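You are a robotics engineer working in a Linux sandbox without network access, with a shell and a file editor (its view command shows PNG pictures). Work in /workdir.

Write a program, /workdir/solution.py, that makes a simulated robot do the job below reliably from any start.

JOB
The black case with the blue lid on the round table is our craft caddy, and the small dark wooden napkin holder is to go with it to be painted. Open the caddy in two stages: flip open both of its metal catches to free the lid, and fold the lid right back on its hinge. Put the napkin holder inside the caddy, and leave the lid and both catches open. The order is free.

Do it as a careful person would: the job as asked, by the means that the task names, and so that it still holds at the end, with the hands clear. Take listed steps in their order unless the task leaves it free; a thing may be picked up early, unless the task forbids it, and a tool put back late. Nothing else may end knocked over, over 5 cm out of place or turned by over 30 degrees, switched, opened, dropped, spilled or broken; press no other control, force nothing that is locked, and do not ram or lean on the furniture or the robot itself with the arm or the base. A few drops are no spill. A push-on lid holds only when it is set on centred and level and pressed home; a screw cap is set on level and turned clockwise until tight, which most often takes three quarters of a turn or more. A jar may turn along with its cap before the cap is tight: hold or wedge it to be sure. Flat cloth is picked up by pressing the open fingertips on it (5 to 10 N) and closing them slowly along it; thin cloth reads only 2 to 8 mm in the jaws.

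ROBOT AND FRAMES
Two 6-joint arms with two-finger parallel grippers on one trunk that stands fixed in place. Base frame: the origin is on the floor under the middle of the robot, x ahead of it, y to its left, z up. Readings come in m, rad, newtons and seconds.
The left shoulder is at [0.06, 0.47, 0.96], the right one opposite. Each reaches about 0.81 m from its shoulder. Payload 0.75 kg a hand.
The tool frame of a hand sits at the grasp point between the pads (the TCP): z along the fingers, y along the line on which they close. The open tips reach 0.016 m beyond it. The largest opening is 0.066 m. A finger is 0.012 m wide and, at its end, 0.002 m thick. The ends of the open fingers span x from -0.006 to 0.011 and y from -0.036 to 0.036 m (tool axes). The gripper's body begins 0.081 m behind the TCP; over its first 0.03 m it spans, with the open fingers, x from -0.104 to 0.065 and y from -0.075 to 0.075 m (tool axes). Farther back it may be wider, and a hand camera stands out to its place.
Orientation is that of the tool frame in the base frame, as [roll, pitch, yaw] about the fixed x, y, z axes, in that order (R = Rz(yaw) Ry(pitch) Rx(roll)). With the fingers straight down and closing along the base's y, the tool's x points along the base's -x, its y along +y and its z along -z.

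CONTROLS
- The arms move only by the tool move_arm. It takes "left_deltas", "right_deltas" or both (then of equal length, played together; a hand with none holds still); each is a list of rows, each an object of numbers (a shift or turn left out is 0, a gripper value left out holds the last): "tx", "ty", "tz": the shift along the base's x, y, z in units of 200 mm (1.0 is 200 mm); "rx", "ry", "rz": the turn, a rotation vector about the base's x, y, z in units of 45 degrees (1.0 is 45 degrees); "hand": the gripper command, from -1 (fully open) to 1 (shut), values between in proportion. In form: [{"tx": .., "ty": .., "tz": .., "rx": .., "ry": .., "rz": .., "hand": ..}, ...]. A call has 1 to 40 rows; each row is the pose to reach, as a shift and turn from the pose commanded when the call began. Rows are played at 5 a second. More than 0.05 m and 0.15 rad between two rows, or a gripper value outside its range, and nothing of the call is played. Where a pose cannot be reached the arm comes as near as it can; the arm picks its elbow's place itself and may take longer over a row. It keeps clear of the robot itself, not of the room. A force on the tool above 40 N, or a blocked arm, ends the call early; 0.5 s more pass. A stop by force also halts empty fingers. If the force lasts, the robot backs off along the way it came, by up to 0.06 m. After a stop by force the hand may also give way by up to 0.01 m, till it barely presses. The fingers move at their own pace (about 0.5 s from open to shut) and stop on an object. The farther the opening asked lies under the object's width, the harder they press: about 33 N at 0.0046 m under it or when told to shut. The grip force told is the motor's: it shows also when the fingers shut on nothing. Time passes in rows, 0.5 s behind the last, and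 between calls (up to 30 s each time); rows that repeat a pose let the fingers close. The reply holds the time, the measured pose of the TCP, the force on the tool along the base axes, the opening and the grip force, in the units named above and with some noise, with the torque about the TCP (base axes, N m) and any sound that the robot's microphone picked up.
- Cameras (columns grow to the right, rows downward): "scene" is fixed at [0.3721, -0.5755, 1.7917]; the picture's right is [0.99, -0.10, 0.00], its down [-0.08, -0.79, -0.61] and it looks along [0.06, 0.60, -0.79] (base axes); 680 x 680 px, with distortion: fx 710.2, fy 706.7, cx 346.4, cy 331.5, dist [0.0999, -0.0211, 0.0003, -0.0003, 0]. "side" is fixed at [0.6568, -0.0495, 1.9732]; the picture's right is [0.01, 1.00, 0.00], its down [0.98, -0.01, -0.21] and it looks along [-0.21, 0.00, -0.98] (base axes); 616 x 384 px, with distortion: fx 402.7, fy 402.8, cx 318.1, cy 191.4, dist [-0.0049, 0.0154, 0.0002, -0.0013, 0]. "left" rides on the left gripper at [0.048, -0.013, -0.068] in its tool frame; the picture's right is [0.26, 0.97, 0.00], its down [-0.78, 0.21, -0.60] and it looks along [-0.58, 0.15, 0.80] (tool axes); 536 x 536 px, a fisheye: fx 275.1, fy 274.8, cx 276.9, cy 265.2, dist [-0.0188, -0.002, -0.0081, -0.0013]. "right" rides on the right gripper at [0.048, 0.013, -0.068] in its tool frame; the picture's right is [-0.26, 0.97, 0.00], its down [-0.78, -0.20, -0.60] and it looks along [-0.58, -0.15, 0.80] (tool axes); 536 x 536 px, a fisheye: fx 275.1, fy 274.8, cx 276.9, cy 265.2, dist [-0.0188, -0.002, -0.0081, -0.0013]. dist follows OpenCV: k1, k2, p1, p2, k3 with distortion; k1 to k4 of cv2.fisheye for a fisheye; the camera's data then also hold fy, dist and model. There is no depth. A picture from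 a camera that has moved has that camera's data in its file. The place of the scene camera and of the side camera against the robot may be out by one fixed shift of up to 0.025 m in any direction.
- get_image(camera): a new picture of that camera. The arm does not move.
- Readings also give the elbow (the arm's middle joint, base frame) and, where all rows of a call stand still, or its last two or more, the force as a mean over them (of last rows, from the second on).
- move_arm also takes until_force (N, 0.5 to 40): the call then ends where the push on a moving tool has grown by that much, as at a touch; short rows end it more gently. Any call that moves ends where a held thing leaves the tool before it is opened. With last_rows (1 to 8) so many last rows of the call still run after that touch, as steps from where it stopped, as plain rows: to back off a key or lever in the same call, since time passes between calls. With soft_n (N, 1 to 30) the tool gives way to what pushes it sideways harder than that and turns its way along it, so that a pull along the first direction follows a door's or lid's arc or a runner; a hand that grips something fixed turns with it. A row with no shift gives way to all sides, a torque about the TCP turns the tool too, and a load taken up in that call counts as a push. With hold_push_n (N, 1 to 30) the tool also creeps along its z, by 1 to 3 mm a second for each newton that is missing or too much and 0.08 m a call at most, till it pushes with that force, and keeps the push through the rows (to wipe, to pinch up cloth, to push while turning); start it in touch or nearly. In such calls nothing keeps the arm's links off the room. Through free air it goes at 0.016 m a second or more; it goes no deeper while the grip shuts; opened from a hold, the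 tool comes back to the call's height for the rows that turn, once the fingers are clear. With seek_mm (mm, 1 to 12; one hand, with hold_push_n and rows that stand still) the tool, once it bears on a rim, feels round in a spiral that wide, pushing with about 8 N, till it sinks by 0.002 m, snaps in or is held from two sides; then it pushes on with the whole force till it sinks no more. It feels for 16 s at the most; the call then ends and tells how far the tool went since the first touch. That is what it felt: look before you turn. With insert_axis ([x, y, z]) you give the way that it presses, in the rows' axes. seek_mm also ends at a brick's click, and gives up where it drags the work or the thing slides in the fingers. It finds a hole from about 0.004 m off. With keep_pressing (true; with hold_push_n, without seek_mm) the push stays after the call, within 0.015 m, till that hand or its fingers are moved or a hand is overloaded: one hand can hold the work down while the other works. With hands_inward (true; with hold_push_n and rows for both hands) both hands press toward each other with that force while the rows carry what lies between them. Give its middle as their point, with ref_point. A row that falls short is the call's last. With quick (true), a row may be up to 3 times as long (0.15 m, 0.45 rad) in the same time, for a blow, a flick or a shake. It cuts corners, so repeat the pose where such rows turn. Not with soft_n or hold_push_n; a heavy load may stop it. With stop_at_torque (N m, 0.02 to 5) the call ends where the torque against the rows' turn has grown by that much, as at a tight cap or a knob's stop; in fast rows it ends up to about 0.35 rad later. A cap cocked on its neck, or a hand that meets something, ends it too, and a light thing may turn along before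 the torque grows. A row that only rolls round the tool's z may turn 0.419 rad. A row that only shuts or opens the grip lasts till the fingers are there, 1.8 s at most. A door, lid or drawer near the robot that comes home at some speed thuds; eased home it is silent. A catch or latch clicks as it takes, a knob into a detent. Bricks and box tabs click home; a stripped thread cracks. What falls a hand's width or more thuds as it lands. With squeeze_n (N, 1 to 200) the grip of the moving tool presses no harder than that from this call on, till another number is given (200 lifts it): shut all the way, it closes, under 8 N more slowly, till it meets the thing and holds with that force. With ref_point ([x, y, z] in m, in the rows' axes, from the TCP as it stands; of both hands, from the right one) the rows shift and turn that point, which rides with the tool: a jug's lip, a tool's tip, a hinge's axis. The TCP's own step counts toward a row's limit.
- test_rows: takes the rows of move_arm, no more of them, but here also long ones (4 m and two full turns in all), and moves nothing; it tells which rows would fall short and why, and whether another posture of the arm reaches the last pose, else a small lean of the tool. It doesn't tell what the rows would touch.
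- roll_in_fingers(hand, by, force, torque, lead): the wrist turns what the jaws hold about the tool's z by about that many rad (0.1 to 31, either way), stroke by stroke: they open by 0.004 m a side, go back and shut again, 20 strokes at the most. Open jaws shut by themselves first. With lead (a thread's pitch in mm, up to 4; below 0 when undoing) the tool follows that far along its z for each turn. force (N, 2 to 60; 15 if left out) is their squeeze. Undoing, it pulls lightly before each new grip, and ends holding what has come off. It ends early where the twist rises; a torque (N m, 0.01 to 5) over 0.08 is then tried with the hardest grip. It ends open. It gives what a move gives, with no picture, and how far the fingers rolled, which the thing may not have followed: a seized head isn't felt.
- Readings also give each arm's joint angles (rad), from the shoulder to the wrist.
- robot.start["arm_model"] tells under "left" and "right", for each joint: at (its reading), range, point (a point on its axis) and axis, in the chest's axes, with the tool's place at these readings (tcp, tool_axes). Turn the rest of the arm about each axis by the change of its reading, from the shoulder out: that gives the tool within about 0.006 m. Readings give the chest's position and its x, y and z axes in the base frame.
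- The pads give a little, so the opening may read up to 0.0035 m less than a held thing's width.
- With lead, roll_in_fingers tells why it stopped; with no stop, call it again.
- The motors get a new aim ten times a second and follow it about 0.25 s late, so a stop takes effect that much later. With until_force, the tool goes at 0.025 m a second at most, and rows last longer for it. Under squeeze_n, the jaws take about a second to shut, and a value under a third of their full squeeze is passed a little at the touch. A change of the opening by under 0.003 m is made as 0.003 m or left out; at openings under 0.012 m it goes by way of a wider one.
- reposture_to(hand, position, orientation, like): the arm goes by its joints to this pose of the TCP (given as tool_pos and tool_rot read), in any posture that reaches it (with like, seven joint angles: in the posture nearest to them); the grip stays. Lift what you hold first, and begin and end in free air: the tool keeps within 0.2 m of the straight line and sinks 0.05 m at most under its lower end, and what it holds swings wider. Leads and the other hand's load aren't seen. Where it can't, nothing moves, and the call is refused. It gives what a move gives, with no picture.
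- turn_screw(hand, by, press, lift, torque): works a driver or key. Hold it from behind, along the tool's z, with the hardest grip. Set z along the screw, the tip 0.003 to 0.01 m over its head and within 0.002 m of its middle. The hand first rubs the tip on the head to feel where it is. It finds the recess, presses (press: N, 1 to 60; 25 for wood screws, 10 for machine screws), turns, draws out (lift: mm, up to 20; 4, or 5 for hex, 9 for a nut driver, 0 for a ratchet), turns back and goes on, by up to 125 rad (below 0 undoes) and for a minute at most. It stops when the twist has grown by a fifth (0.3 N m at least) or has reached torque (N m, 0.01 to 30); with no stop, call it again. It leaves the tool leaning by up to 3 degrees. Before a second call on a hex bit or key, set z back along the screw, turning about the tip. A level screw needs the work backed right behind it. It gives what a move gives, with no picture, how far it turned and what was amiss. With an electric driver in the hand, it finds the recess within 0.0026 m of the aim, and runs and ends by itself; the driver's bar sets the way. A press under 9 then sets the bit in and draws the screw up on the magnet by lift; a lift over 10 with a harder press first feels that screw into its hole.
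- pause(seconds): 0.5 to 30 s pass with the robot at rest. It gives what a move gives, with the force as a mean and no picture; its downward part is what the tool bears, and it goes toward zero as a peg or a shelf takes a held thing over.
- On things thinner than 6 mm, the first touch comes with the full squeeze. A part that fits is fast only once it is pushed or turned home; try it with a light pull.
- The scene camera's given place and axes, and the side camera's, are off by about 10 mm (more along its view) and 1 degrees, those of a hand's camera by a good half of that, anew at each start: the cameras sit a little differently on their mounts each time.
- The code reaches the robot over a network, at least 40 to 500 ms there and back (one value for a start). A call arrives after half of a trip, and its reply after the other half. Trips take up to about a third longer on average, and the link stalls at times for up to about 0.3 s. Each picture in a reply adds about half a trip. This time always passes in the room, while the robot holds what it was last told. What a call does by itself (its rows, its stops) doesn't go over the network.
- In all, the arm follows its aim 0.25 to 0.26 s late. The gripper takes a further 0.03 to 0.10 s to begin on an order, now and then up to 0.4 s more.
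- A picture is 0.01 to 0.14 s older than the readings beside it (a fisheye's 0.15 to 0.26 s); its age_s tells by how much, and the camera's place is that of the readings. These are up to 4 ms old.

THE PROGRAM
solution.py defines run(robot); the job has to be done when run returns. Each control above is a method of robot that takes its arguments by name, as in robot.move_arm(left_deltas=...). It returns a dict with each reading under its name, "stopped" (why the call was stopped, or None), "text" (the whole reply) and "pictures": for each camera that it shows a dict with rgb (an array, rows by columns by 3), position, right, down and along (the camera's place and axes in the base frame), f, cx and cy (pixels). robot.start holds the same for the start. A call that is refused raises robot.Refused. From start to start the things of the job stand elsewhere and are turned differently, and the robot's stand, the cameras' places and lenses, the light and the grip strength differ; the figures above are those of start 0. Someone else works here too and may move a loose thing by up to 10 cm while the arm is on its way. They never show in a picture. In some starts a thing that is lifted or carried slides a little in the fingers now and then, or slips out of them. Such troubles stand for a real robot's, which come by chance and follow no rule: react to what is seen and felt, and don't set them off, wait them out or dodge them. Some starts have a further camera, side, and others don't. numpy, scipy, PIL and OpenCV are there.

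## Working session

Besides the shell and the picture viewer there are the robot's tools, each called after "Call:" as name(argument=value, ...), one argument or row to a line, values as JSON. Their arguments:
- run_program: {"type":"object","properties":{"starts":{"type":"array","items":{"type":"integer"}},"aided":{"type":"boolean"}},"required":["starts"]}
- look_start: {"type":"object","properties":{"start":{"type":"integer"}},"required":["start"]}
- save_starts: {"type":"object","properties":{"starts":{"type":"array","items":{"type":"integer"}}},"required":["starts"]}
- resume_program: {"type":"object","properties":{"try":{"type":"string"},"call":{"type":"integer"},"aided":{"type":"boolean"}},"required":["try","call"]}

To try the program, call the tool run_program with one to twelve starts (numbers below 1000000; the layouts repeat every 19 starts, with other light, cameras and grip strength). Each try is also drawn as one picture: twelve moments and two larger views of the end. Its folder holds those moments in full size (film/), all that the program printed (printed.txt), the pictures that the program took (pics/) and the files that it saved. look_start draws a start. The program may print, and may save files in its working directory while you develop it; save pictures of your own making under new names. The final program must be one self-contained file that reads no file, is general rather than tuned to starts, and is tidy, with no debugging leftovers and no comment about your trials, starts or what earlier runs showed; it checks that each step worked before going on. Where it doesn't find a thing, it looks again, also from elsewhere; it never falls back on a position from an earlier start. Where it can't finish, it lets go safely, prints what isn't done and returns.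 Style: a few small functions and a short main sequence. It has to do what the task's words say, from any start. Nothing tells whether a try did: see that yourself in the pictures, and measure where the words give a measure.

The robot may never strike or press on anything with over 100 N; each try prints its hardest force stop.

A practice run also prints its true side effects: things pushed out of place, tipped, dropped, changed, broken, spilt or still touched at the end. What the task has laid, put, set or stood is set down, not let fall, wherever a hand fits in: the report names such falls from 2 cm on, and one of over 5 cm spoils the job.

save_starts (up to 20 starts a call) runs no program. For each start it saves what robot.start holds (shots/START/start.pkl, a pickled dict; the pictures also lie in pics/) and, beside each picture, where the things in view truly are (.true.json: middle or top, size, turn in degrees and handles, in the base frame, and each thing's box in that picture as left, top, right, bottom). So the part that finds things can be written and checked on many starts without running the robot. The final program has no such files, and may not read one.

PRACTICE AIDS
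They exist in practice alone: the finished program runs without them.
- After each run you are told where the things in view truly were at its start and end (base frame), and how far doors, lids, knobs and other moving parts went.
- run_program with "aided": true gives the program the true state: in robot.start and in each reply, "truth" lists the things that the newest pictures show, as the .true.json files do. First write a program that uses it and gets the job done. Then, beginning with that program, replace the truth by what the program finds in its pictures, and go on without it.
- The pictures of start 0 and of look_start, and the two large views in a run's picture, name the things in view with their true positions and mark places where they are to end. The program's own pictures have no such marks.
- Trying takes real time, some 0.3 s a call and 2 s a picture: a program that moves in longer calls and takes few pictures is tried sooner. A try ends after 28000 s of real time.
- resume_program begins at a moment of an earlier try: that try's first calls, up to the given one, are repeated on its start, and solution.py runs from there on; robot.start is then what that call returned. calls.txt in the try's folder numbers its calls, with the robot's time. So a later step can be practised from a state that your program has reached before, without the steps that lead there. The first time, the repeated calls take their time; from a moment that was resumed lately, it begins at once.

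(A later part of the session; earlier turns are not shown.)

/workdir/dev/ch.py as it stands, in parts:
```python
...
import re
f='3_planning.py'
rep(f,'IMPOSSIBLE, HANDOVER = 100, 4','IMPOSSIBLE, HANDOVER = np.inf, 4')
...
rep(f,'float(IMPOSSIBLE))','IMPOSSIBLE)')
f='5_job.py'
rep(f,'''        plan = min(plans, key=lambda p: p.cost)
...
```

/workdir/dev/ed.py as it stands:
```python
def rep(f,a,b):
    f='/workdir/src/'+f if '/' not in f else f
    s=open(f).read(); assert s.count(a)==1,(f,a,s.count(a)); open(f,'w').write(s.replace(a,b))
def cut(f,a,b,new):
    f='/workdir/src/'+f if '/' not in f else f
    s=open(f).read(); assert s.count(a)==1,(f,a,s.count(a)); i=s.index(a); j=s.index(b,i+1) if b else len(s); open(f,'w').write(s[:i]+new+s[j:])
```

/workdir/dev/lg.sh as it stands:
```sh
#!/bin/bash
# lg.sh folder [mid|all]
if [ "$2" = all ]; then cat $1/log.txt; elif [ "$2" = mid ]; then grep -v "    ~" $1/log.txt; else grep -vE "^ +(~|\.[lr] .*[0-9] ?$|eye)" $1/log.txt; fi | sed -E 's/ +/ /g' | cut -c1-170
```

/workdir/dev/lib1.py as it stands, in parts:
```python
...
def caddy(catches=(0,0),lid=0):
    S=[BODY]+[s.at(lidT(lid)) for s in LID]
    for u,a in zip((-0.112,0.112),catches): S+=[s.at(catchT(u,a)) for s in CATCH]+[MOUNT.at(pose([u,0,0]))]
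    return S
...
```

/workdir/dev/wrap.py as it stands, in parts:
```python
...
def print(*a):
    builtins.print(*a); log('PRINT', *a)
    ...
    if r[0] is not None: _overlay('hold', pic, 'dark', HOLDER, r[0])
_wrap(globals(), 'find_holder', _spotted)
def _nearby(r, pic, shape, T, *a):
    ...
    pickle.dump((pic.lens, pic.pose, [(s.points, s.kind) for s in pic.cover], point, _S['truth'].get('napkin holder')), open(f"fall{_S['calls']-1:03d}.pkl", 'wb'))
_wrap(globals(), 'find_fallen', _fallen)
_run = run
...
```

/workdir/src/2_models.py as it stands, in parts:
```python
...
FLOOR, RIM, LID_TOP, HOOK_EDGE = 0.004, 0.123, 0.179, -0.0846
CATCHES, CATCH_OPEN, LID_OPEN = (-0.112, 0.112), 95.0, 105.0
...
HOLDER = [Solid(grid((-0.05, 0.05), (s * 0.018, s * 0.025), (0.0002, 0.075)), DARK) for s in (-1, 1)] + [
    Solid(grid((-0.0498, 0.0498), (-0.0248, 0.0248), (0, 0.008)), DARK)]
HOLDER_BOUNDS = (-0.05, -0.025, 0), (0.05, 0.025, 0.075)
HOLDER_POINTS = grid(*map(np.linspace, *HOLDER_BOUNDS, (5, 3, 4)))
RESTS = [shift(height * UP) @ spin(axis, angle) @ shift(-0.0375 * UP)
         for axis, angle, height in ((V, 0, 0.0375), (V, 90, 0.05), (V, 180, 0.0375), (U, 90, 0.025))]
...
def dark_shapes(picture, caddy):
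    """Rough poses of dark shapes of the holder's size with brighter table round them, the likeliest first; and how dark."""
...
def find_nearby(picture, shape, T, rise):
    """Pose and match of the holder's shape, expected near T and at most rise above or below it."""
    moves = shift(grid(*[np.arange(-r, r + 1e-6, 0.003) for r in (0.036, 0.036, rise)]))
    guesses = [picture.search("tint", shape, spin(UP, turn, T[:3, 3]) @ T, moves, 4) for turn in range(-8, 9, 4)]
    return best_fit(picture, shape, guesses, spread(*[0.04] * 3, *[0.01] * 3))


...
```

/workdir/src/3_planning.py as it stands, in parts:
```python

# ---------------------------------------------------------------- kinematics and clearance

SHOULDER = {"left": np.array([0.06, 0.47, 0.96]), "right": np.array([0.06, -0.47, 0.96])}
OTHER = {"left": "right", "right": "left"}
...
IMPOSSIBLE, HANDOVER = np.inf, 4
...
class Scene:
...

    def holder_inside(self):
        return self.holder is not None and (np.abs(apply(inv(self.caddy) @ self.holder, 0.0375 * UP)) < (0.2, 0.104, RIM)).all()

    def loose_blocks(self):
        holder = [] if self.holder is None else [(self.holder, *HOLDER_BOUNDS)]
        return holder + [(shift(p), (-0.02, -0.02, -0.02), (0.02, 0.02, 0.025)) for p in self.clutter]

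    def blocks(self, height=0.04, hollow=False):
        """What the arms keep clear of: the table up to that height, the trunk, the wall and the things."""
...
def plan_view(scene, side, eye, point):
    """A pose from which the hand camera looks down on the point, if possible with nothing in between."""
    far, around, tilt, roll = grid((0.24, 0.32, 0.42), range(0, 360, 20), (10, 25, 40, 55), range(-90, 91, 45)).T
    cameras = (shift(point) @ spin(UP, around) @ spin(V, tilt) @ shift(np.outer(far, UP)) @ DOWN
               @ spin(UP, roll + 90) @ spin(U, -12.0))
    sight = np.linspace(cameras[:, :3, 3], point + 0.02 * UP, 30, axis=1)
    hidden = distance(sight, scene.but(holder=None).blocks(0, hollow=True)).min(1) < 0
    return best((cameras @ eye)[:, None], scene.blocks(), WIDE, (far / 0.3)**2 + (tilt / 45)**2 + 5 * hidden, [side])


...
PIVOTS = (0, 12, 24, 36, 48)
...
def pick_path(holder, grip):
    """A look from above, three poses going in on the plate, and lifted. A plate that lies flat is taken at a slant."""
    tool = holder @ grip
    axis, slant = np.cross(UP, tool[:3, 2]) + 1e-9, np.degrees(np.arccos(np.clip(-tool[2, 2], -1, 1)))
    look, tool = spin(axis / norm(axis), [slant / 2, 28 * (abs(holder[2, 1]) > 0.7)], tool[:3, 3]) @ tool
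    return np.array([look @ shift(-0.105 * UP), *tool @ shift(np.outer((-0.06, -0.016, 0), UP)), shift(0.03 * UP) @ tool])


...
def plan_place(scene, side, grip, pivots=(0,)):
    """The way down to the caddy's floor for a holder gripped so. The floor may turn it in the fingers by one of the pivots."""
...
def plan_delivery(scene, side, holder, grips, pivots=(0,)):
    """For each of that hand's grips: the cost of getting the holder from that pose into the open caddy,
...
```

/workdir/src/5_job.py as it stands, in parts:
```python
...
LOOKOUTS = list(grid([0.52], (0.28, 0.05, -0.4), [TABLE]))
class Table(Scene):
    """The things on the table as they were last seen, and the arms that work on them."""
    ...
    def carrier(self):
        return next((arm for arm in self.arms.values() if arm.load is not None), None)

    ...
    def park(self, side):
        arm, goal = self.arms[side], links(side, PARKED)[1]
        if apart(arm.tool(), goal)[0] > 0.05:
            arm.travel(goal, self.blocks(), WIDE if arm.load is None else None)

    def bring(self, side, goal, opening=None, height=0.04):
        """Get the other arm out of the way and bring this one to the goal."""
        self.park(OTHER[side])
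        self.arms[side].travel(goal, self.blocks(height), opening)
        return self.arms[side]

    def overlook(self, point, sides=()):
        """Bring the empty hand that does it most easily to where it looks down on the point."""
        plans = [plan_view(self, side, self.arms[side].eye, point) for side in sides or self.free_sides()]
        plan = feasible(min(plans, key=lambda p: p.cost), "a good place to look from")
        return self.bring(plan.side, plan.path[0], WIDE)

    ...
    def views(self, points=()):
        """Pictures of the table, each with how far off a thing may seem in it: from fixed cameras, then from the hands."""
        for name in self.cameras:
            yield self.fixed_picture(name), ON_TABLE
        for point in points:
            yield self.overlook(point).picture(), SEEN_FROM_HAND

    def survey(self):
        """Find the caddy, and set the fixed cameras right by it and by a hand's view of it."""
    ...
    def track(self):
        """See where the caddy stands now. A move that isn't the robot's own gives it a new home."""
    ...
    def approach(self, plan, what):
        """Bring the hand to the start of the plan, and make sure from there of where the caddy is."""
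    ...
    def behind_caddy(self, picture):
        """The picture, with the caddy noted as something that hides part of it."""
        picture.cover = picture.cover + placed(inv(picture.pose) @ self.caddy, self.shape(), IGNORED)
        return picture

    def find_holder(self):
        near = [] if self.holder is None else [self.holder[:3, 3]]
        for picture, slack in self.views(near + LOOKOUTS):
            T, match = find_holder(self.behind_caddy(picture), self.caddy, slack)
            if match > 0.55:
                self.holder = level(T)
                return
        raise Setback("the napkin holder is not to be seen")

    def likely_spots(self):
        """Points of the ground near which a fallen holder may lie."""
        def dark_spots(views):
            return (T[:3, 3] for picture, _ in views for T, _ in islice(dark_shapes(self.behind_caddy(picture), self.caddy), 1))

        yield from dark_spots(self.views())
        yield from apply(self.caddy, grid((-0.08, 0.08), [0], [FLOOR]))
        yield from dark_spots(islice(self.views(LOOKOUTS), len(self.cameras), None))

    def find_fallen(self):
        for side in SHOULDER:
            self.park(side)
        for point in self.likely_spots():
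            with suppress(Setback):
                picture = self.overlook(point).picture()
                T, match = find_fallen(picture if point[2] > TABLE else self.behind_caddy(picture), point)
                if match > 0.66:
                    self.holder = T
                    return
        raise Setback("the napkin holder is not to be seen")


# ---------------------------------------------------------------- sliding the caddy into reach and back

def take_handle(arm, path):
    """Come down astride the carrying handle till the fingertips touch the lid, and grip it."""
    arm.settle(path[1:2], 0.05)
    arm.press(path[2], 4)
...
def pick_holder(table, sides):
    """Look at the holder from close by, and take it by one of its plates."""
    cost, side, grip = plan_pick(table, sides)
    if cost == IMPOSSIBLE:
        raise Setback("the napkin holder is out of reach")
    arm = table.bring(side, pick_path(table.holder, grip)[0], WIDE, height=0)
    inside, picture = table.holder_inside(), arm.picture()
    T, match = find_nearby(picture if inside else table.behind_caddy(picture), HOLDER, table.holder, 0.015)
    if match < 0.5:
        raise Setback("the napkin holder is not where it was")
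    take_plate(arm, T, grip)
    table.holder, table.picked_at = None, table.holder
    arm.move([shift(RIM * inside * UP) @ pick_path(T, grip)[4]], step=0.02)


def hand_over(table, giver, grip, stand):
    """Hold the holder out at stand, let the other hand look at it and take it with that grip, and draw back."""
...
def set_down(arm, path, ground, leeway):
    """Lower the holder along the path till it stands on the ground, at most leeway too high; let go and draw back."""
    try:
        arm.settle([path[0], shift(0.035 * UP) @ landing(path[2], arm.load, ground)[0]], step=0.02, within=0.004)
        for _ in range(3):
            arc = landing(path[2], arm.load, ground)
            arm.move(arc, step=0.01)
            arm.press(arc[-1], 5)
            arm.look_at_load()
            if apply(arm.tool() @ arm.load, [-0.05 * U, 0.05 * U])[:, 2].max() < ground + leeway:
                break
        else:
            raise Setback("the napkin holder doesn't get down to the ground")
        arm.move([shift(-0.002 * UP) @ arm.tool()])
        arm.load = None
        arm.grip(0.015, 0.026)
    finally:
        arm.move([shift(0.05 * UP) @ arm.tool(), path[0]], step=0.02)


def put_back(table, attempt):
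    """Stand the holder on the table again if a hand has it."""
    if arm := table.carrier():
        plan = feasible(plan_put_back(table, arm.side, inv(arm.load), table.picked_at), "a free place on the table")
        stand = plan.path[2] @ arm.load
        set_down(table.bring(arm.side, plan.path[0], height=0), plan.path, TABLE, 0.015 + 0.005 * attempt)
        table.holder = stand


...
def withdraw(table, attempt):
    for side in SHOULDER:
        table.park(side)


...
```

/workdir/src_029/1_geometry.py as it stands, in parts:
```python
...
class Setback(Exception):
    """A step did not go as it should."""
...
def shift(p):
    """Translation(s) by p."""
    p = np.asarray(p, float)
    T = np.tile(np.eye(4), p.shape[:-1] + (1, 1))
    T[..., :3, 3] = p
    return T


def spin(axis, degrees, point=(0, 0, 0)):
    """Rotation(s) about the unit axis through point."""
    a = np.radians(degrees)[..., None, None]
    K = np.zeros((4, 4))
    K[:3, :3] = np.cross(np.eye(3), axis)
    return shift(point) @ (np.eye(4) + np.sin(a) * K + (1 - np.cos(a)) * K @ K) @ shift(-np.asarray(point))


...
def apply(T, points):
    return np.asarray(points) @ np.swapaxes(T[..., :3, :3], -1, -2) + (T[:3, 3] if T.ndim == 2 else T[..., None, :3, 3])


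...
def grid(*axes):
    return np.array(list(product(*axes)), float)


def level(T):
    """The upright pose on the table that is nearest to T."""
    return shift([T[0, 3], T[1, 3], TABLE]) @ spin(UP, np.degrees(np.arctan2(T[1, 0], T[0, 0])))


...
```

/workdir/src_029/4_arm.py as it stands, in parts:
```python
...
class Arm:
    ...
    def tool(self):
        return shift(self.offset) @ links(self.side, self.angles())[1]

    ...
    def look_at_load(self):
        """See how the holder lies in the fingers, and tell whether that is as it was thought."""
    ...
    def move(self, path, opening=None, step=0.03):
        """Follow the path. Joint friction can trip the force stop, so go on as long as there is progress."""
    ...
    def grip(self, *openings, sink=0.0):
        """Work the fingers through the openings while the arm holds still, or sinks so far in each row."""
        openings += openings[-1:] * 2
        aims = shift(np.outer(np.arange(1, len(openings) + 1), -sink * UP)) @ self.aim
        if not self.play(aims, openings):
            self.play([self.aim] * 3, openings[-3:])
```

```bash
cd /workdir/dev; cat > /tmp/e.py <<'E'
from ed import *
rep('3_planning.py','.blocks(0, hollow=True)).min(1) < 0','.blocks(0, hollow=scene.in_caddy(point))).min(1) < 0')
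cut('3_planning.py','    def holder_inside(self):','    def loose_blocks','''    def in_caddy(self, point):
        return self.lid == LID_OPEN and (np.abs(apply(inv(self.caddy), point)) < (0.2, 0.104, RIM)).all()

''')
cut('5_job.py','    def find_holder(self):','\n\n# ------','''    def find_holder(self):
        """See where the holder is now. Once a hand has had it, it may lie anywhere, and on any of its sides."""
        for T in self.standing_holders() if self.picked_at is None else self.lying_holders():
            self.holder = T
            return
        raise Setback("the napkin holder is not to be seen")

    def standing_holders(self):
        near = [] if self.holder is None else [self.holder[:3, 3]]
        for picture, slack in self.views(near + LOOKOUTS):
            T, match = find_standing(self.behind_caddy(picture), self.caddy, slack)
            if match > 0.55:
                yield level(T)

    def lying_holders(self):
        for point in self.likely_spots():
            with suppress(Setback):
                picture = self.overlook(point).picture()
                T, match = find_lying(picture if self.in_caddy(point) else self.behind_caddy(picture), point)
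                if match > (0.55 if self.in_caddy(point) else 0.66):
                    yield T

    def likely_spots(self):
        """Points of the ground near which the holder may lie: where it was left, in the caddy, and at dark shapes."""
        if self.holder is not None:
            middle = apply(self.holder, HOLDER_MIDDLE)
            yield np.r_[middle[:2], TABLE + FLOOR * self.in_caddy(middle)]
        yield from filter(self.in_caddy, apply(self.caddy, grid((-0.08, 0.08), [0], [FLOOR])))
        self.withdraw()
        for picture, _ in self.views(LOOKOUTS):
            yield from (T[:3, 3] for T, _ in islice(dark_shapes(self.behind_caddy(picture), self.caddy), 1))

    def holder_stowed(self):
        self.find_holder()
        return self.in_caddy(apply(self.holder, HOLDER_MIDDLE))
''')
rep('5_job.py','''    def bring(self''','''    def withdraw(self):
        for side in SHOULDER:
            self.park(side)

    def bring(self''')
rep('2_models.py','def find_holder(','def find_standing(')
rep('2_models.py','def find_fallen(','def find_lying(')
rep('2_models.py','''HOLDER_POINTS = grid(*map(np.linspace, *HOLDER_BOUNDS, (5, 3, 4)))
RESTS = [shift(height * UP) @ spin(axis, angle) @ shift(-0.0375 * UP)''','''HOLDER_POINTS, HOLDER_MIDDLE = grid(*map(np.linspace, *HOLDER_BOUNDS, (5, 3, 4))), 0.0375 * UP
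RESTS = [shift(height * UP) @ spin(axis, angle) @ shift(-HOLDER_MIDDLE)''')
rep('5_job.py','''    inside, picture = table.holder_inside(), arm.picture()
    T, match = find_nearby(picture if inside else table.behind_caddy(picture), HOLDER, table.holder, 0.015)''','''    T, match = find_nearby(table.behind_caddy(arm.picture()), HOLDER, table.holder, 0.015)''')
rep('5_job.py','arm.move([shift(RIM * inside * UP) @ pick_path(T, grip)[4]], step=0.02)','arm.move(pick_path(T, grip)[4:], step=0.02)')
rep('5_job.py','''let go and draw back."""
    try:''','''let go and draw back.

    Returns the pose in which it was left."""
    try:''')
rep('5_job.py','''        arm.load = None
        arm.grip(0.015, 0.026)
''','''        stand, arm.load = arm.tool() @ arm.load, None
        arm.grip(0.015, 0.026)
        return stand
''')
cut('5_job.py','''        stand = plan.path[2] @ arm.load
''',None,'''        table.holder = set_down(table.bring(arm.side, plan.path[0], height=0), plan.path, TABLE, 0.015 + 0.005 * attempt)


def deliver(table, attempt):
    """Take the holder into the caddy, by way of the other hand if need be."""
    arm = table.carrier()
    arm.look_at_load()
    [(cost, grip, stand)] = plan_delivery(table, arm.side, arm.tool() @ arm.load, inv(arm.load)[None], PIVOTS)
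    if cost == IMPOSSIBLE:
        put_back(table, attempt)
        raise Setback("the napkin holder has to be gripped anew")
    if grip is not None:
        hand_over(table, arm, grip, stand)
    arm = table.carrier()
    plan = plan_place(table, arm.side, inv(arm.load), PIVOTS)
    table.holder = set_down(table.approach(plan, "the inside of the caddy"), plan.path, TABLE + FLOOR, 0.013 + 0.003 * attempt)


def stow_holder(table, attempt):
    table.track()
    if table.carrier() is None:
        if table.holder_stowed():
            return
        pick_holder(table, SHOULDER)
    deliver(table, attempt)
    if not table.holder_stowed():
        raise Setback("the napkin holder is not in the caddy")


# ---------------------------------------------------------------- the job

def look_over(table, attempt):
    table.survey()
    table.find_holder()


def finish(table, attempt):
    """Get the hands empty and clear."""
    put_back(table, attempt)
    table.withdraw()


def persist(table, attempts, step, *args):
    """Try the step till it works, and tell whether it did."""
    for attempt in range(attempts):
        try:
            step(table, attempt, *args)
            return True
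        except (Setback, table.robot.Refused) as setback:
            print(f"Setback: {setback}.")
    return False


def run(robot):
    table = Table(robot)
    if not persist(table, 3, look_over):
        print("Not done: nothing, as the caddy and the napkin holder were not both found.")
    elif not all(persist(table, 7, open_catch, u) for u in sorted(CATCHES, key=lambda u: -apply(table.caddy, u * U)[0])):
        print("Not done: a catch, the lid and the napkin holder.")
    elif not persist(table, 5, open_lid):
        print("Not done: the lid and the napkin holder.")
    elif not persist(table, 8, stow_holder):
        print("Not done: the napkin holder is not in the caddy.")
    if not persist(table, 5, finish):
        print("Not done: the hands are not clear.")
''')
rep('/workdir/dev/wrap.py',"'find_holder', _spotted","'find_standing', _spotted")
rep('/workdir/dev/wrap.py',"'find_fallen', _fallen","'find_lying', _fallen")
E
./py /tmp/e.py; ./mk.sh; time ./py p5.py
```

```text
 0 2.1r/0.6r 0.2r/0.2r late4.0 early4.6 fingertips0.6r pick13.8left 6s
 1 slide[-70 -26]t-0c0.2s1.5 1.8r/0.5r 0.2r/0.2r slide[-26   0]t-0c0.0s1.2 late2.8 earlyinf fingertips1.1r pick6.6left 43s
 2 slide[-38  32]t0c0.7s1.0 3.4l/0.6l 1.9r/0.2l slide[0 0]t0c0.1s1.0 late3.2 earlyinf handle0.8r pick9.3left 37s
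 3 slide[-141  -51]t0c0.0s2.1 1.2r/0.5r 0.1r/0.2r slide[-20 -17]t0c0.0s1.4 late3.9 earlyinf fingertips1.6r pick9.6left 41s
 4 1.5r/0.4r 0.5r/0.2r late3.5 earlyinf fingertips1.0r pick9.9left 7s
 5 slide[-70  26]t-0c0.2s1.2 2.0l/0.6l 0.2l/0.2l slide[0 0]t-14c0.0s0.9 late2.0 earlyinf fingertips1.2l pick3.3left 28s
 6 slide[-94 -34]t0c0.0s4.1 1.4r/0.3r 0.7r/0.2r slide[-20 -17]t0c0.0s2.7 late5.6 early6.2 fingertips2.2r pick13.6left 71s
 7 slide[-117  -43]t0c0.0s0.3 1.6r/1.6r 0.0r/0.2r slide[0 0]t0c0.0s0.3 late3.8 earlyinf handle0.7r pick12.5left 42s
 8 slide[-141  -51]t0c0.7s1.9 1.9r/0.6r 0.0r/0.2r slide[-24  -9]t0c0.6s1.2 late4.2 early5.6 fingertips1.6r pick10.7left 36s
 9 slide[-38 -32]t-0c1.6s0.2 1.0r/5.1r 0.0r/0.8r slide[0 0]t-0c0.3s0.1 late2.5 earlyinf handle0.2r pick9.4left 55s
10 slide[-117  -43]t0c0.4s1.5 1.8r/0.6r 0.1r/0.2r slide[-20 -17]t0c0.0s1.0 late4.2 early5.0 fingertips1.0r pick12.8left 55s
11 slide[-50 -87]t-0c0.0s0.4 2.6r/1.0r 0.0r/0.2r slide[0 0]t-14c0.0s0.4 late3.2 earlyinf handle0.7r pick10.0left 63s
12 1.4l/0.3l 0.7r/0.3r late2.4 earlyinf fingertips1.2r pick4.9left 6s
13 slide[-94 -34]t0c0.1s1.0 2.6r/0.2r 1.5l/0.5r slide[-26   0]t14c0.0s0.9 late2.5 earlyinf handle2.3l pick0.7left 26s
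14 slide[ -63 -108]t0c0.9s1.9 4.3r/1.0r 0.3r/0.2r slide[ -5 -26]t-14c0.3s1.9 late1.9 earlyinf handle0.6l pick5.3left 28s
15 2.9r/0.3r 5.4r/1.0r late6.0 early6.8 fingertips2.8r pick12.7left 11s
16 slide[-50 -87]t-0c0.8s0.3 1.2r/4.4r 0.0r/0.6r slide[0 0]t-0c0.1s0.3 late3.4 earlyinf handle0.3r pick12.5left 67s
17 slide[-141   51]t0c1.1s4.9 2.1l/0.6l 0.2l/0.2l slide[-5 26]t-14c0.2s2.1 late4.5 early7.2 fingertips3.7l pick3.3left 44s
18 slide[-115  -96]t-0c0.7s1.0 3.1r/1.5r 0.0r/0.2r slide[-26   0]t-14c0.2s0.9 late3.6 earlyinf handle1.2r pick9.6left 42s
real	6m2.585s
user	11m36.856s
sys	0m4.458s
```

Call:
run_program(
  starts=[66,73,74,75,76,77,78,79],
  aided=true,
)

```text
start 66: the program ran to its end; ended at 337 s after 141 calls; force stops 0; side effects: none; picture: runs/033_start66/film.png
truly, at the start (base frame, m): left catch of the tool box middle [0.641, -0.207, 0.987], turned to 0.0 degrees (shut 0.0, open 95.0); right catch of the tool box middle [0.424, -0.151, 0.987], turned to 0.0 degrees (shut 0.0, open 95.0); tool box lid middle [0.505, -0.286, 0.997], turned to -0.0 degrees (shut 0.0, open 105.0); napkin holder middle [0.528, 0.26, 0.867], turned -69.0 degrees; tool box middle [0.505, -0.287, 0.891], turned 166.0 degrees; blue reel of thread middle [0.546, -0.5, 0.85], turned 90.0 degrees; table window left curtain middle [0.603, 0.716, 1.288], slid to 0.0 (shut 0.0, open 0.2)
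truly, at the end (base frame, m): left catch of the tool box middle [0.651, -0.153, 0.93], turned to 95.0 degrees (shut 0.0, open 95.0); right catch of the tool box middle [0.433, -0.102, 0.93], turned to 95.0 degrees (shut 0.0, open 95.0); tool box lid middle [0.465, -0.458, 1.047], turned to 105.0 degrees (shut 0.0, open 105.0); napkin holder middle [0.511, -0.269, 0.871], turned 167.0 degrees; tool box middle [0.504, -0.287, 0.891], turned 167.0 degrees
truly, parts that move: left catch of the tool box turns from 0 (shut) to 95 (open) degrees: 0 at the start, 0 to 95 on the way, 95 at the end; right catch of the tool box turns from 0 (shut) to 95 (open) degrees: 0 at the start, 0 to 95 on the way, 95 at the end; tool box lid turns from 0 (shut) to 105 (open) degrees: -0 at the start, -0 to 105 on the way, 105 at the end; table window left curtain slides from 0 (shut) to 200 (open) mm: 0 at the start, 0 to 0 on the way, 0 at the end

start 73: the program ran to its end; ended at 351 s after 158 calls; force stops 0; side effects: none; picture: runs/033_start73/film.png
truly, at the start (base frame, m): left catch of the tool box middle [0.601, -0.047, 0.987], turned to -0.0 degrees (shut 0.0, open 95.0); right catch of the tool box middle [0.378, -0.056, 0.987], turned to -0.0 degrees (shut 0.0, open 95.0); tool box lid middle [0.494, -0.162, 0.997], turned to -0.0 degrees (shut 0.0, open 105.0); napkin holder middle [0.548, 0.33, 0.867], turned 4.0 degrees; tool box middle [0.494, -0.163, 0.891], turned -178.0 degrees; blue reel of thread middle [0.5, -0.415, 0.85], turned 90.0 degrees
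truly, at the end (base frame, m): left catch of the tool box middle [0.601, 0.007, 0.93], turned to 95.0 degrees (shut 0.0, open 95.0); right catch of the tool box middle [0.377, -0.002, 0.93], turned to 95.0 degrees (shut 0.0, open 95.0); tool box lid middle [0.502, -0.336, 1.047], turned to 105.0 degrees (shut 0.0, open 105.0); napkin holder middle [0.523, -0.139, 0.871], turned -178.0 degrees; tool box middle [0.495, -0.162, 0.891], turned -178.0 degrees
truly, parts that move: left catch of the tool box turns from 0 (shut) to 95 (open) degrees: -0 at the start, -0 to 95 on the way, 95 at the end; right catch of the tool box turns from 0 (shut) to 95 (open) degrees: -0 at the start, -0 to 95 on the way, 95 at the end; tool box lid turns from 0 (shut) to 105 (open) degrees: -0 at the start, -0 to 105 on the way, 105 at the end
Setback: the napkin holder has slid in the fingers.

start 74: the program ran to its end; ended at 406 s after 161 calls; force stops 0; side effects: none; picture: runs/033_start74/film.png
truly, at the start (base frame, m): left catch of the tool box middle [0.684, 0.144, 0.987], turned to -0.0 degrees (shut 0.0, open 95.0); right catch of the tool box middle [0.462, 0.111, 0.987], turned to -0.0 degrees (shut 0.0, open 95.0); tool box lid middle [0.589, 0.018, 0.997], turned to -0.0 degrees (shut 0.0, open 105.0); napkin holder middle [0.491, 0.253, 0.867], turned 178.0 degrees; tool box middle [0.589, 0.017, 0.891], turned -172.0 degrees; blue reel of thread middle [0.5, -0.429, 0.85], turned 90.0 degrees; table window left curtain middle [0.603, 0.716, 1.288], slid to 0.0 (shut 0.0, open 0.2)
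truly, at the end (base frame, m): left catch of the tool box middle [0.687, 0.181, 0.93], turned to 95.0 degrees (shut 0.0, open 95.0); right catch of the tool box middle [0.463, 0.168, 0.961], turned to 60.0 degrees (shut 0.0, open 95.0); tool box lid middle [0.584, -0.161, 1.047], turned to 105.0 degrees (shut 0.0, open 105.0); napkin holder middle [0.553, -0.037, 0.884], turned 91.0 degrees; tool box middle [0.579, 0.014, 0.891], turned -179.0 degrees
truly, parts that move: left catch of the tool box turns from 0 (shut) to 95 (open) degrees: -0 at the start, -0 to 95 on the way, 95 at the end; right catch of the tool box turns from 0 (shut) to 95 (open) degrees: -0 at the start, -0 to 95 on the way, 60 at the end; tool box lid turns from 0 (shut) to 105 (open) degrees: -0 at the start, -0 to 105 on the way, 105 at the end; table window left curtain slides from 0 (shut) to 200 (open) mm: 0 at the start, 0 to 0 on the way, 0 at the end
Setback: the napkin holder has slid in the fingers.
Setback: the napkin holder doesn't get down to the ground.

start 75: the program ran to its end; ended at 343 s after 150 calls; force stops 0; side effects: none; picture: runs/033_start75/film.png
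truly, at the start (base frame, m): left catch of the tool box middle [0.621, 0.055, 0.987], turned to -0.0 degrees (shut 0.0, open 95.0); right catch of the tool box middle [0.454, -0.095, 0.987], turned to -0.0 degrees (shut 0.0, open 95.0); tool box lid middle [0.611, -0.102, 0.997], turned to -0.0 degrees (shut 0.0, open 105.0); napkin holder middle [0.475, 0.3, 0.867], turned 103.0 degrees; tool box middle [0.612, -0.103, 0.891], turned -138.0 degrees; blue reel of thread middle [0.5, -0.429, 0.85], turned 90.0 degrees
truly, at the end (base frame, m): left catch of the tool box middle [0.6, 0.089, 0.93], turned to 95.0 degrees (shut 0.0, open 95.0); right catch of the tool box middle [0.406, -0.023, 0.93], turned to 95.0 degrees (shut 0.0, open 95.0); tool box lid middle [0.673, -0.261, 1.047], turned to 105.0 degrees (shut 0.0, open 105.0); napkin holder middle [0.61, -0.095, 0.871], turned 45.0 degrees; tool box middle [0.586, -0.109, 0.891], turned -150.0 degrees
truly, parts that move: left catch of the tool box turns from 0 (shut) to 95 (open) degrees: -0 at the start, -0 to 95 on the way, 95 at the end; right catch of the tool box turns from 0 (shut) to 95 (open) degrees: -0 at the start, -0 to 95 on the way, 95 at the end; tool box lid turns from 0 (shut) to 105 (open) degrees: -0 at the start, -0 to 105 on the way, 105 at the end

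start 76: the program ran to its end; ended at 283 s after 118 calls; force stops 0; side effects: none; picture: runs/033_start76/film.png
truly, at the start (base frame, m): left catch of the tool box middle [0.378, -0.231, 0.987], turned to -0.0 degrees (shut 0.0, open 95.0); right catch of the tool box middle [0.594, -0.289, 0.987], turned to -0.0 degrees (shut 0.0, open 95.0); tool box lid middle [0.515, -0.153, 0.997], turned to -0.0 degrees (shut 0.0, open 105.0); napkin holder middle [0.511, 0.102, 0.867], turned -57.0 degrees; tool box middle [0.515, -0.152, 0.891], turned -15.0 degrees; blue reel of thread middle [0.5, -0.522, 0.85], turned 90.0 degrees
truly, at the end (base frame, m): left catch of the tool box middle [0.373, -0.266, 0.93], turned to 95.0 degrees (shut 0.0, open 95.0); right catch of the tool box middle [0.587, -0.331, 0.93], turned to 95.0 degrees (shut 0.0, open 95.0); tool box lid middle [0.578, 0.026, 1.047], turned to 105.0 degrees (shut 0.0, open 105.0); napkin holder middle [0.606, -0.137, 0.871], turned 164.0 degrees; tool box middle [0.527, -0.141, 0.891], turned -17.0 degrees
truly, parts that move: left catch of the tool box turns from 0 (shut) to 95 (open) degrees: -0 at the start, -0 to 95 on the way, 95 at the end; right catch of the tool box turns from 0 (shut) to 95 (open) degrees: -0 at the start, -0 to 95 on the way, 95 at the end; tool box lid turns from 0 (shut) to 105 (open) degrees: -0 at the start, -0 to 105 on the way, 105 at the end

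start 77: the program ran to its end; ended at 319 s after 131 calls; force stops 0; side effects: none; picture: runs/033_start77/film.png
truly, at the start (base frame, m): left catch of the tool box middle [0.399, -0.153, 0.987], turned to -0.0 degrees (shut 0.0, open 95.0); right catch of the tool box middle [0.62, -0.189, 0.987], turned to -0.0 degrees (shut 0.0, open 95.0); tool box lid middle [0.527, -0.062, 0.997], turned to -0.0 degrees (shut 0.0, open 105.0); napkin holder middle [0.563, 0.248, 0.867], turned -100.0 degrees; tool box middle [0.527, -0.061, 0.891], turned -9.0 degrees
truly, at the end (base frame, m): left catch of the tool box middle [0.365, -0.211, 0.93], turned to 95.0 degrees (shut 0.0, open 95.0); right catch of the tool box middle [0.587, -0.245, 0.93], turned to 95.0 degrees (shut 0.0, open 95.0); tool box lid middle [0.528, 0.107, 1.047], turned to 105.0 degrees (shut 0.0, open 105.0); napkin holder middle [0.487, -0.061, 0.871], turned -25.0 degrees; tool box middle [0.501, -0.066, 0.891], turned -9.0 degrees
truly, parts that move: left catch of the tool box turns from 0 (shut) to 95 (open) degrees: -0 at the start, -0 to 95 on the way, 95 at the end; right catch of the tool box turns from 0 (shut) to 95 (open) degrees: -0 at the start, -0 to 95 on the way, 95 at the end; tool box lid turns from 0 (shut) to 105 (open) degrees: -0 at the start, -0 to 105 on the way, 105 at the end

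start 78: the program ran to its end; ended at 343 s after 162 calls; force stops 0; side effects: none; picture: runs/033_start78/film.png
truly, at the start (base frame, m): left catch of the tool box middle [0.562, 0.134, 0.987], turned to -0.0 degrees (shut 0.0, open 95.0); right catch of the tool box middle [0.352, 0.055, 0.987], turned to -0.0 degrees (shut 0.0, open 95.0); tool box lid middle [0.496, -0.009, 0.997], turned to -0.0 degrees (shut 0.0, open 105.0); napkin holder middle [0.516, 0.269, 0.867], turned -104.0 degrees; tool box middle [0.496, -0.01, 0.891], turned -159.0 degrees; blue reel of thread middle [0.5, -0.378, 0.85], turned 90.0 degrees
truly, at the end (base frame, m): left catch of the tool box middle [0.54, 0.183, 0.933], turned to 91.6 degrees (shut 0.0, open 95.0); right catch of the tool box middle [0.331, 0.101, 0.93], turned to 95.0 degrees (shut 0.0, open 95.0); tool box lid middle [0.558, -0.174, 1.047], turned to 105.0 degrees (shut 0.0, open 105.0); napkin holder middle [0.488, 0.009, 0.871], turned -159.0 degrees; tool box middle [0.495, -0.011, 0.891], turned -159.0 degrees
truly, parts that move: left catch of the tool box turns from 0 (shut) to 95 (open) degrees: -0 at the start, -0 to 95 on the way, 91.6 at the end; right catch of the tool box turns from 0 (shut) to 95 (open) degrees: -0 at the start, -0 to 95 on the way, 95 at the end; tool box lid turns from 0 (shut) to 105 (open) degrees: -0 at the start, -0 to 105 on the way, 105 at the end
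Setback: a catch isn't right open.
Setback: the napkin holder has slid in the fingers.

start 79: the program ran to its end; ended at 404 s after 157 calls; force stops 0; side effects: none; picture: runs/033_start79/film.png
truly, at the start (base frame, m): left catch of the tool box middle [0.504, -0.229, 0.987], turned to -0.0 degrees (shut 0.0, open 95.0); right catch of the tool box middle [0.723, -0.277, 0.987], turned to -0.0 degrees (shut 0.0, open 95.0); tool box lid middle [0.637, -0.145, 0.997], turned to -0.0 degrees (shut 0.0, open 105.0); napkin holder middle [0.549, 0.182, 0.867], turned -88.0 degrees; tool box middle [0.637, -0.144, 0.891], turned -12.0 degrees
truly, at the end (base frame, m): left catch of the tool box middle [0.474, -0.296, 0.93], turned to 95.0 degrees (shut 0.0, open 95.0); right catch of the tool box middle [0.693, -0.342, 0.93], turned to 95.0 degrees (shut 0.0, open 95.0); tool box lid middle [0.653, 0.013, 1.047], turned to 105.0 degrees (shut 0.0, open 105.0); napkin holder middle [0.619, -0.157, 0.871], turned -177.0 degrees; tool box middle [0.617, -0.158, 0.891], turned -12.0 degrees
truly, parts that move: left catch of the tool box turns from 0 (shut) to 95 (open) degrees: -0 at the start, -0 to 95 on the way, 95 at the end; right catch of the tool box turns from 0 (shut) to 95 (open) degrees: -0 at the start, -0 to 95 on the way, 95 at the end; tool box lid turns from 0 (shut) to 105 (open) degrees: -0 at the start, -0 to 105 on the way, 105 at the end
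Setback: the napkin holder is not where it was.
```

```bash
cd /workdir && dev/lg.sh runs/033_start74 mid | grep -v "^ pick " | sed -n '/== open_lid/,$p' | cut -c1-160
```

```text
== open_lid #77 0
 track m0.54 (0.455,0.056,-170) away 142 TRUE 95 95 -0 too[0.454, 0.062, 0.891]-171.0/0 nap[0.491, 0.253, 0.867]178.0/0
 holder m0.86 (0.487,0.249,-1) z0.830 TRUE 95 95 -0 too[0.454, 0.062, 0.891]-171.0/0 nap[0.491, 0.253, 0.867]178.0/0
== slide_caddy #79
 plan the caddy's handle left cost 2.3 z [-0.64 0.21 -0.74] d0.562
 .l #80 n25 tip[ 86 -12 247] F[-5 16 -5] w65.6 d0.505 
 register l #82 m0.80 new[ 5 3 -1][ 0.3 -0.4 0.2] z[ 0.8 0.4 -0.5 -2.4 0.2 3.3]
 .l #83 n3 tip[ 59 -6 212] F[-1 -2 6] w49.6 d0.501 
 .l #84 n5 tip[ 34 3 188] F[-10 13 0] w49.6 d0.504 
 pressed 4 above 5.0 tip[ 34 3 188] F[-10 13 0];
 .l #85 n3 tip[ 32 4 186] F[-5 5 4] w22.0 d0.503 
 .l #86 n18 tip[-85 37 184] F[-21 15 -6] w22.0 d0.559 
 .l #88 n7 tip[ 26 3 184] F[-21 17 -7] w22.4 d0.562 
 .l #89 n3 tip[ 21 0 188] F[-11 10 -3] w50.4 d0.563 
 .l #90 n4 tip[ 60 -17 230] F[ 17 -17 5] w50.4 d0.546 
 track m0.48 (0.590,0.042,175) away 28 TRUE 95 95 -0 too[0.589, 0.045, 0.891]174.0/0 nap[0.491, 0.253, 0.867]178.0/0
 plan the lid left cost 3.7 z [-0.17 0.98 -0.14] d0.583
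 .l #92 n5 tip[ 59 -26 233] F[ 6 -5 -4] w50.4 d0.546 
 .l #94 n45 tip[ -1 -154 161] F[3 0 4] w66.0 d0.529 
 register l #96 m0.83 new[1 2 3][-0.6 -0.4 0.2] z[ 0.9 0.5 -0.6 -2.5 0.3 3.4]
== swing_by_fingertips #96
 .l #97 n4 tip[ 2 -123 110] F[4 1 4] w0.0 d0.526 
 .l #98 n2 tip[ 2 -123 109] F[-19 2 4] w0.0 d0.526 
 .l #99 n2 tip[ 0 -125 110] F[-3 0 -5] w0.0 d0.526 
 .l #100 n35 tip[ -1 92 304] F[-21 18 -8] w0.0 d0.580 
 .l #101 n10 tip[ 34 -100 408] F[ 19 -12 11] w0.0 d0.564 
 .l #102 n17 tip[ 343 -400 452] F[ 6 -3 11] w66.0 d0.513 
 lid 105.0 TRUE 95 95 105 too[0.589, 0.045, 0.891]174.0/0 nap[0.491, 0.253, 0.867]178.0/0
 track m0.70 (0.589,0.045,175) away 30 TRUE 95 95 105 too[0.589, 0.045, 0.891]174.0/0 nap[0.491, 0.253, 0.867]178.0/0
 track m0.68 (0.589,0.045,175) away 30 TRUE 95 95 105 too[0.589, 0.045, 0.891]174.0/0 nap[0.491, 0.253, 0.867]178.0/0
 holder m0.24 (0.881,0.227,92) z0.830 TRUE 95 95 105 too[0.589, 0.045, 0.891]174.0/0 nap[0.491, 0.253, 0.867]178.0/0
 holder m0.54 (0.489,0.247,-2) z0.830 TRUE 95 95 105 too[0.589, 0.045, 0.891]174.0/0 nap[0.491, 0.253, 0.867]178.0/0
 .l #108 n25 tip[ 104 -215 147] F[-6 4 3] w66.0 d0.498 
 holder m0.25 (0.323,0.167,20) z0.830 TRUE 95 95 105 too[0.589, 0.045, 0.891]174.0/0 nap[0.491, 0.253, 0.867]178.0/0
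 .l #110 n13 tip[ 70 -254 150] F[-20 1 -4] w66.0 d0.524 
 holder m0.82 (0.495,0.249,-2) z0.829 TRUE 95 95 105 too[0.589, 0.045, 0.891]174.0/0 nap[0.491, 0.253, 0.867]178.0/0
== pick_holder #111
 .l #113 n42 tip[ 176 -211 137] F[ 2 -2 6] w66.0 d0.401 
 nearby #114 m0.84 [ 2.4 2. -0.4] [0.2 0.4 0.3] TRUE 95 95 105 too[0.589, 0.045, 0.891]174.0/0 nap[0.491, 0.253, 0.867]178.0/0
 .l #115 n5 tip[ 171 -215 82] F[ 1 -1 7] w40.0 d0.313 
 .l #116 n4 tip[ 140 -219 50] F[-10 5 4] w40.0 d0.325 
 .l #117 n4 tip[ 128 -220 38] F[-10 5 4] w22.0 d0.332 
 .l #118 n3 tip[ 128 -220 39] F[-8 5 3] w6.4 d0.333 
 .l #119 n3 tip[ 131 -219 64] F[ 3 -1 -10] w6.4 d0.338 
 held #120 m0.87 tilt 0 tip [-18 22 38] was [-20 22 38] turn 0 [495 252 893] [0.488, 0.255, 0.893]178.0/0
 plan the inside of the caddy left cost 1.8 z [-0.7 -0. -0.71] d0.561
 .l #121 n37 tip[ 41 -25 191] F[-15 17 -5] w6.4 d0.555 
 held #123 m0.84 tilt 1 tip [82 22 38] was [-18 22 38] turn 0 [ 466 58 1020] [0.561, 0.053, 1.021]175.0/1
PRINT Setback: the napkin holder has slid in the fingers.
 track m0.55 (0.588,0.044,175) away 29 TRUE 95 56 105 too[0.589, 0.044, 0.891]175.0/0 nap[0.561, 0.053, 1.021]175.0/1
 held #125 m0.83 tilt 1 tip [82 22 38] was [82 22 38] turn 0 [ 466 58 1019] [0.561, 0.053, 1.021]175.0/1
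 plan the inside of the caddy left cost 2.6 z [-0.49 0.49 -0.72] d0.580
 .l #126 n25 tip[ 27 41 184] F[-5 2 2] w6.4 d0.575 
 held #128 m0.84 tilt 1 tip [82 22 38] was [82 22 38] turn 0 [ 488 54 1016] [0.548, -0.019, 1.015]130.0/1
== set_down #129 0.834 0.016
 .l #130 n8 tip[19 37 80] F[ 4 -1 7] w6.4 d0.543 
 .l #131 n2 tip[22 37 75] F[3 1 5] w6.4 d0.541 
 .l #132 n2 tip[25 44 79] F[-16 21 -2] w6.4 d0.544 
 .l #133 n8 tip[27 44 43] F[ 7 -2 4] w6.4 d0.536 
 .l #134 n2 tip[27 44 39] F[ 4 -1 7] w6.4 d0.535 
 .l #135 n2 tip[27 44 39] F[-15 14 6] w6.4 d0.535 
 pressed 5 above -3.1 tip[27 44 39] F[-15 14 6];
 held #136 m0.51 tilt 18 tip [89 22 33] was [82 22 38] turn 18 [487 51 900] [0.54, -0.013, 0.893]130.0/73
 .l #137 n6 tip[27 44 37] F[ 18 -17 -5] w6.4 d0.536 
 .l #138 n2 tip[26 45 36] F[3 0 7] w6.4 d0.535 
 pressed 5 above -1.5 tip[26 45 36] F[3 0 7];
 held #139 m0.55 tilt 12 tip [89 21 29] was [89 22 33] turn 5 [487 52 893] [0.54, -0.012, 0.891]130.0/78
 .l #140 n6 tip[26 46 36] F[ 19 -18 -4] w6.4 d0.536 
 .l #141 n2 tip[25 46 36] F[ 0 -1 7] w6.4 d0.536 
 pressed 5 above 2.6 tip[25 46 36] F[ 0 -1 7];
 held #142 m0.56 tilt 13 tip [89 22 34] was [89 21 29] turn 0 [487 52 889] [0.54, -0.013, 0.891]129.0/78
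 .l #143 n11 tip[ 27 44 188] F[-16 15 -10] w6.4 d0.575 
PRINT Setback: the napkin holder doesn't get down to the ground.
 track m0.60 (0.582,0.029,179) away 17 TRUE 95 56 105 too[0.582, 0.03, 0.891]178.0/0 nap[0.539, -0.012, 1.041]128.0/75
 held #145 m0.51 tilt 14 tip [89 22 18] was [89 22 34] turn 1 [ 488 51 1058] [0.539, -0.012, 1.041]128.0/75
 plan the inside of the caddy left cost 4.6 z [-0.51 0.5 -0.69] d0.584
 .l #146 n13 tip[ 29 54 184] F[-15 17 -5] w6.4 d0.580 
 .l #147 n2 tip[ 23 49 187] F[-2 0 1] w6.4 d0.581 
 held #149 m0.54 tilt 12 tip [89 22 19] was [89 22 18] turn 1 [ 485 25 1054] [0.54, -0.034, 1.04]130.0/78
== set_down #150 0.834 0.019
 .l #151 n9 tip[18 46 50] F[2 1 5] w6.4 d0.549 
 .l #152 n8 tip[15 51 44] F[ 17 -14 -1] w6.4 d0.545 
 .l #153 n4 tip[15 51 43] F[ 2 2 14] w6.4 d0.545 
 pressed 5 above 20.9 tip[15 51 43] F[ 2 2 14];
 held #154 m0.73 tilt 48 tip [87 20 1] was [89 22 19] turn 58 [492 25 833] [0.534, -0.022, 0.895]-46.0/138
 .l #155 n2 tip[15 51 44] F[-2 3 5] w6.4 d0.545 
 .l #156 n4 tip[15 52 44] F[ 8 -8 1] w26.4 d0.544 
 .l #157 n10 tip[ 22 51 180] F[-19 20 -7] w26.4 d0.580 
 .l #158 n5 tip[ 38 41 192] F[ 3 -3 -7] w26.4 d0.584 
 .l #159 n21 tip[114 -19 152] F[ 17 -15 2] w66.0 d0.519 
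 fallen #160 m0.63 at [493 25 834] [559 -41 882] [-1. 0. 0.] [0.553, -0.037, 0.884]91.0/90
 .l #161 n26 tip[ 310 -436 453] F[ 1 -3 -12] w66.0 d0.514 
END TRUE 95 60 105 too[0.579, 0.014, 0.891]-179.0/0 nap[0.553, -0.037, 0.884]91.0/90 cpu 108s
```

```bash
cd /workdir && dev/lg.sh runs/033_start78 mid | grep -v "^ pick " | grep -B14 -A16 "isn't right open" | cut -c1-140; echo; dev/lg.sh runs/033_start78 | grep -E "^==|TRUE" | cut -c1-100 | tail -12; echo; dev/lg.sh runs/033_start79 | grep -B6 -A6 "not where" | cut -c1-150; grep -h "fallen" runs/033*/log.txt | cut -c1-120
```

```text
 catches [22.0, 0.0]
== fold_catch #39 -0.112
 plan a catch left cost 0.6 z [-0.41 0.25 -0.88] d0.542
 .l #40 n13 tip[ -87 -142 263] F[ 17 -14 10] w65.9 d0.534 
 eye left [ 0.1 -0.3 1.2] m0.85
 register l #42 m0.72 new[0 0 1][-0.5 -0.8 0.1] z[-1.4 -0.4 0.5 1.6 -1.6 -1.7]
 .l #43 n4 tip[-112 -90 200] F[-15 11 -6] w0.0 d0.547 
 .l #44 n5 tip[-112 -112 180] F[ 16 -13 4] w0.0 d0.522 
 .l #45 n13 tip[-112 -126 185] F[ 5 -4 6] w0.0 d0.513 
 .l #46 n5 tip[ -88 -140 265] F[ 4 -2 -8] w0.0 d0.534 
 .l #47 n3 tip[ -88 -140 265] F[ 3 -3 4] w65.6 d0.535 
 track m0.58 (0.458,0.022,-160) away 49 TRUE 54 -0 -0 too[0.46, 0.022, 0.891]-160.0/0 nap[0.516, 0.269, 0.867]-104.0/0
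 register l #49 m0.68 new[1 0 0][-0.3 -0.6 -0.1] z[-1.4 -0.5 0.7 1.6 -1.8 -1.8]
 catches [22.0, 0.0]
PRINT Setback: a catch isn't right open.
 track m0.58 (0.458,0.022,-160) away 49 TRUE 54 -0 -0 too[0.46, 0.022, 0.891]-160.0/0 nap[0.516, 0.269, 0.867]-104.0/0
== fold_catch #50 -0.112
 plan a catch left cost 0.6 z [-0.41 0.25 -0.88] d0.542
 .l #51 n13 tip[ -88 -141 266] F[-6 4 0] w65.6 d0.536 
 register l #53 m0.68 new[0 0 0][-0.3 -0.5 -0.1] z[-1.4 -0.6 0.9 1.6 -2. -1.8]
 .l #54 n4 tip[-112 -91 197] F[-16 12 -5] w0.0 d0.547 
 .l #55 n2 tip[-113 -90 199] F[ 2 -1 0] w0.0 d0.548 
 .l #56 n5 tip[-112 -112 176] F[ 18 -14 4] w0.0 d0.522 
 .l #57 n13 tip[-112 -125 183] F[ 6 -6 6] w0.0 d0.513 
 .l #58 n12 tip[-114 -162 102] F[ 2 -2 14] w0.0 d0.450 
 .l #59 n8 tip[ -87 -142 262] F[-14 12 -10] w0.0 d0.534 
 .l #60 n3 tip[ -87 -142 262] F[ 5 -3 4] w65.9 d0.534 
 track m0.60 (0.458,0.022,-160) away 49 TRUE 95 -0 -0 too[0.46, 0.022, 0.891]-160.0/0 nap[0.516, 0.269, 0.867]-104.0/0
 register l #62 m0.69 new[0 0 0][-0.2 -0.4 0. ] z[-1.4 -0.7 1. 1.6 -2.1 -1.9]
 catches [22.0, 0.0]
 track m0.63 (0.458,0.022,-160) away 48 TRUE 95 -0 -0 too[0.46, 0.022, 0.891]-160.0/0 nap[0.516, 0.269, 0.867]-104.0/0

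== swing_by_handle #106
 lid 105.0 TRUE 95 95 105 too[0.495, -0.011, 0.891]-159.0/0 nap[0.516, 0.269, 0.867]-104.0/0
 track m0.72 (0.493,-0.009,-158) away 1 TRUE 95 95 105 too[0.495, -0.011, 0.891]-159.0/0 nap[0.516, 
 track m0.72 (0.493,-0.009,-158) away 2 TRUE 95 95 105 too[0.495, -0.011, 0.891]-159.0/0 nap[0.516, 
 holder m0.76 (0.513,0.270,76) z0.830 TRUE 95 95 105 too[0.495, -0.011, 0.891]-159.0/0 nap[0.516, 0.
== pick_holder #119
 nearby #121 m0.82 [-10. -2.3 -1.2] [ 1.2 -0. -0.3] TRUE 95 95 105 too[0.495, -0.011, 0.891]-159.0/0
== hand_over #127
 nearby #131 m0.87 [ 8.9 -7.1 -1.7] [-2.3 0.4 0.5] TRUE 92 95 105 too[0.495, -0.011, 0.891]-159.0/0 
 track m0.67 (0.493,-0.009,-158) away 2 TRUE 92 95 105 too[0.495, -0.011, 0.891]-159.0/0 nap[0.486, 
== set_down #149 0.834 0.016
END TRUE 92 95 105 too[0.495, -0.011, 0.891]-159.0/0 nap[0.488, 0.009, 0.871]-159.0/0 cpu 93s

 holder m0.44 (0.496,0.593,87) z0.830 TRUE 95 95 105 too[0.617, -0.158, 0.891]-12.0/0 nap[0.549, 0.182, 0.867]-88.0/0
 holder m0.43 (0.559,0.183,91) z0.830 TRUE 95 95 105 too[0.617, -0.158, 0.891]-12.0/0 nap[0.549, 0.182, 0.867]-88.0/0
 holder m0.92 (0.548,0.178,92) z0.836 TRUE 95 95 105 too[0.617, -0.158, 0.891]-12.0/0 nap[0.549, 0.182, 0.867]-88.0/0
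== pick_holder #112
 pick 9.7 left -45
 nearby #114 m0.30 [ 32.8 -42.1 23.2] [ 1.3 -0.7 1. ] TRUE 95 95 105 too[0.617, -0.158, 0.891]-12.0/0 nap[0.603, 0.217, 0.867]-88.0/0
PRINT Setback: the napkin holder is not where it was.
 track m0.93 (0.622,-0.156,-12) away 25 TRUE 95 95 105 too[0.617, -0.158, 0.891]-12.0/0 nap[0.603, 0.217, 0.867]-88.0/0
 holder m0.33 (0.495,0.555,88) z0.830 TRUE 95 95 105 too[0.617, -0.158, 0.891]-12.0/0 nap[0.603, 0.217, 0.867]-88.0/0
 holder m0.39 (0.613,0.218,90) z0.830 TRUE 95 95 105 too[0.617, -0.158, 0.891]-12.0/0 nap[0.603, 0.217, 0.867]-88.0/0
 holder m0.89 (0.602,0.214,93) z0.832 TRUE 95 95 105 too[0.617, -0.158, 0.891]-12.0/0 nap[0.603, 0.217, 0.867]-88.0/0
== pick_holder #119
 pick 10.2 left -60
  fallen #140 m0.75 at [ 518 -275  834] [ 520 -275  871] [-0.  0.  1.] [0.511, -0.269, 0.871]167.0/0
  fallen #156 m0.66 at [ 518 -132  834] [ 523 -135  871] [ 0. -0.  1.] [0.523, -0.139, 0.871]-178.0/0
  fallen #160 m0.63 at [493  25 834] [559 -41 882] [-1.  0.  0.] [0.553, -0.037, 0.884]91.0/90
  fallen #149 m0.77 at [606 -89 834] [606 -88 869] [0. 0. 1.] [0.61, -0.095, 0.871]45.0/0
  fallen #117 m0.66 at [ 612 -139  834] [ 620 -130  890] [-0.  -0.1 -1. ] [0.606, -0.137, 0.871]164.0/0
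  fallen #130 m0.78 at [485 -61 834] [494 -59 870] [-0.  0.  1.] [0.487, -0.061, 0.871]-25.0/0
  fallen #161 m0.69 at [388 -29 834] [475   1 859] [-0.  0. -1.] [0.488, 0.009, 0.871]-159.0/0
  fallen #156 m0.65 at [ 624 -155  834] [ 625 -155  871] [ 0. -0.  1.] [0.619, -0.157, 0.871]-177.0/0
```

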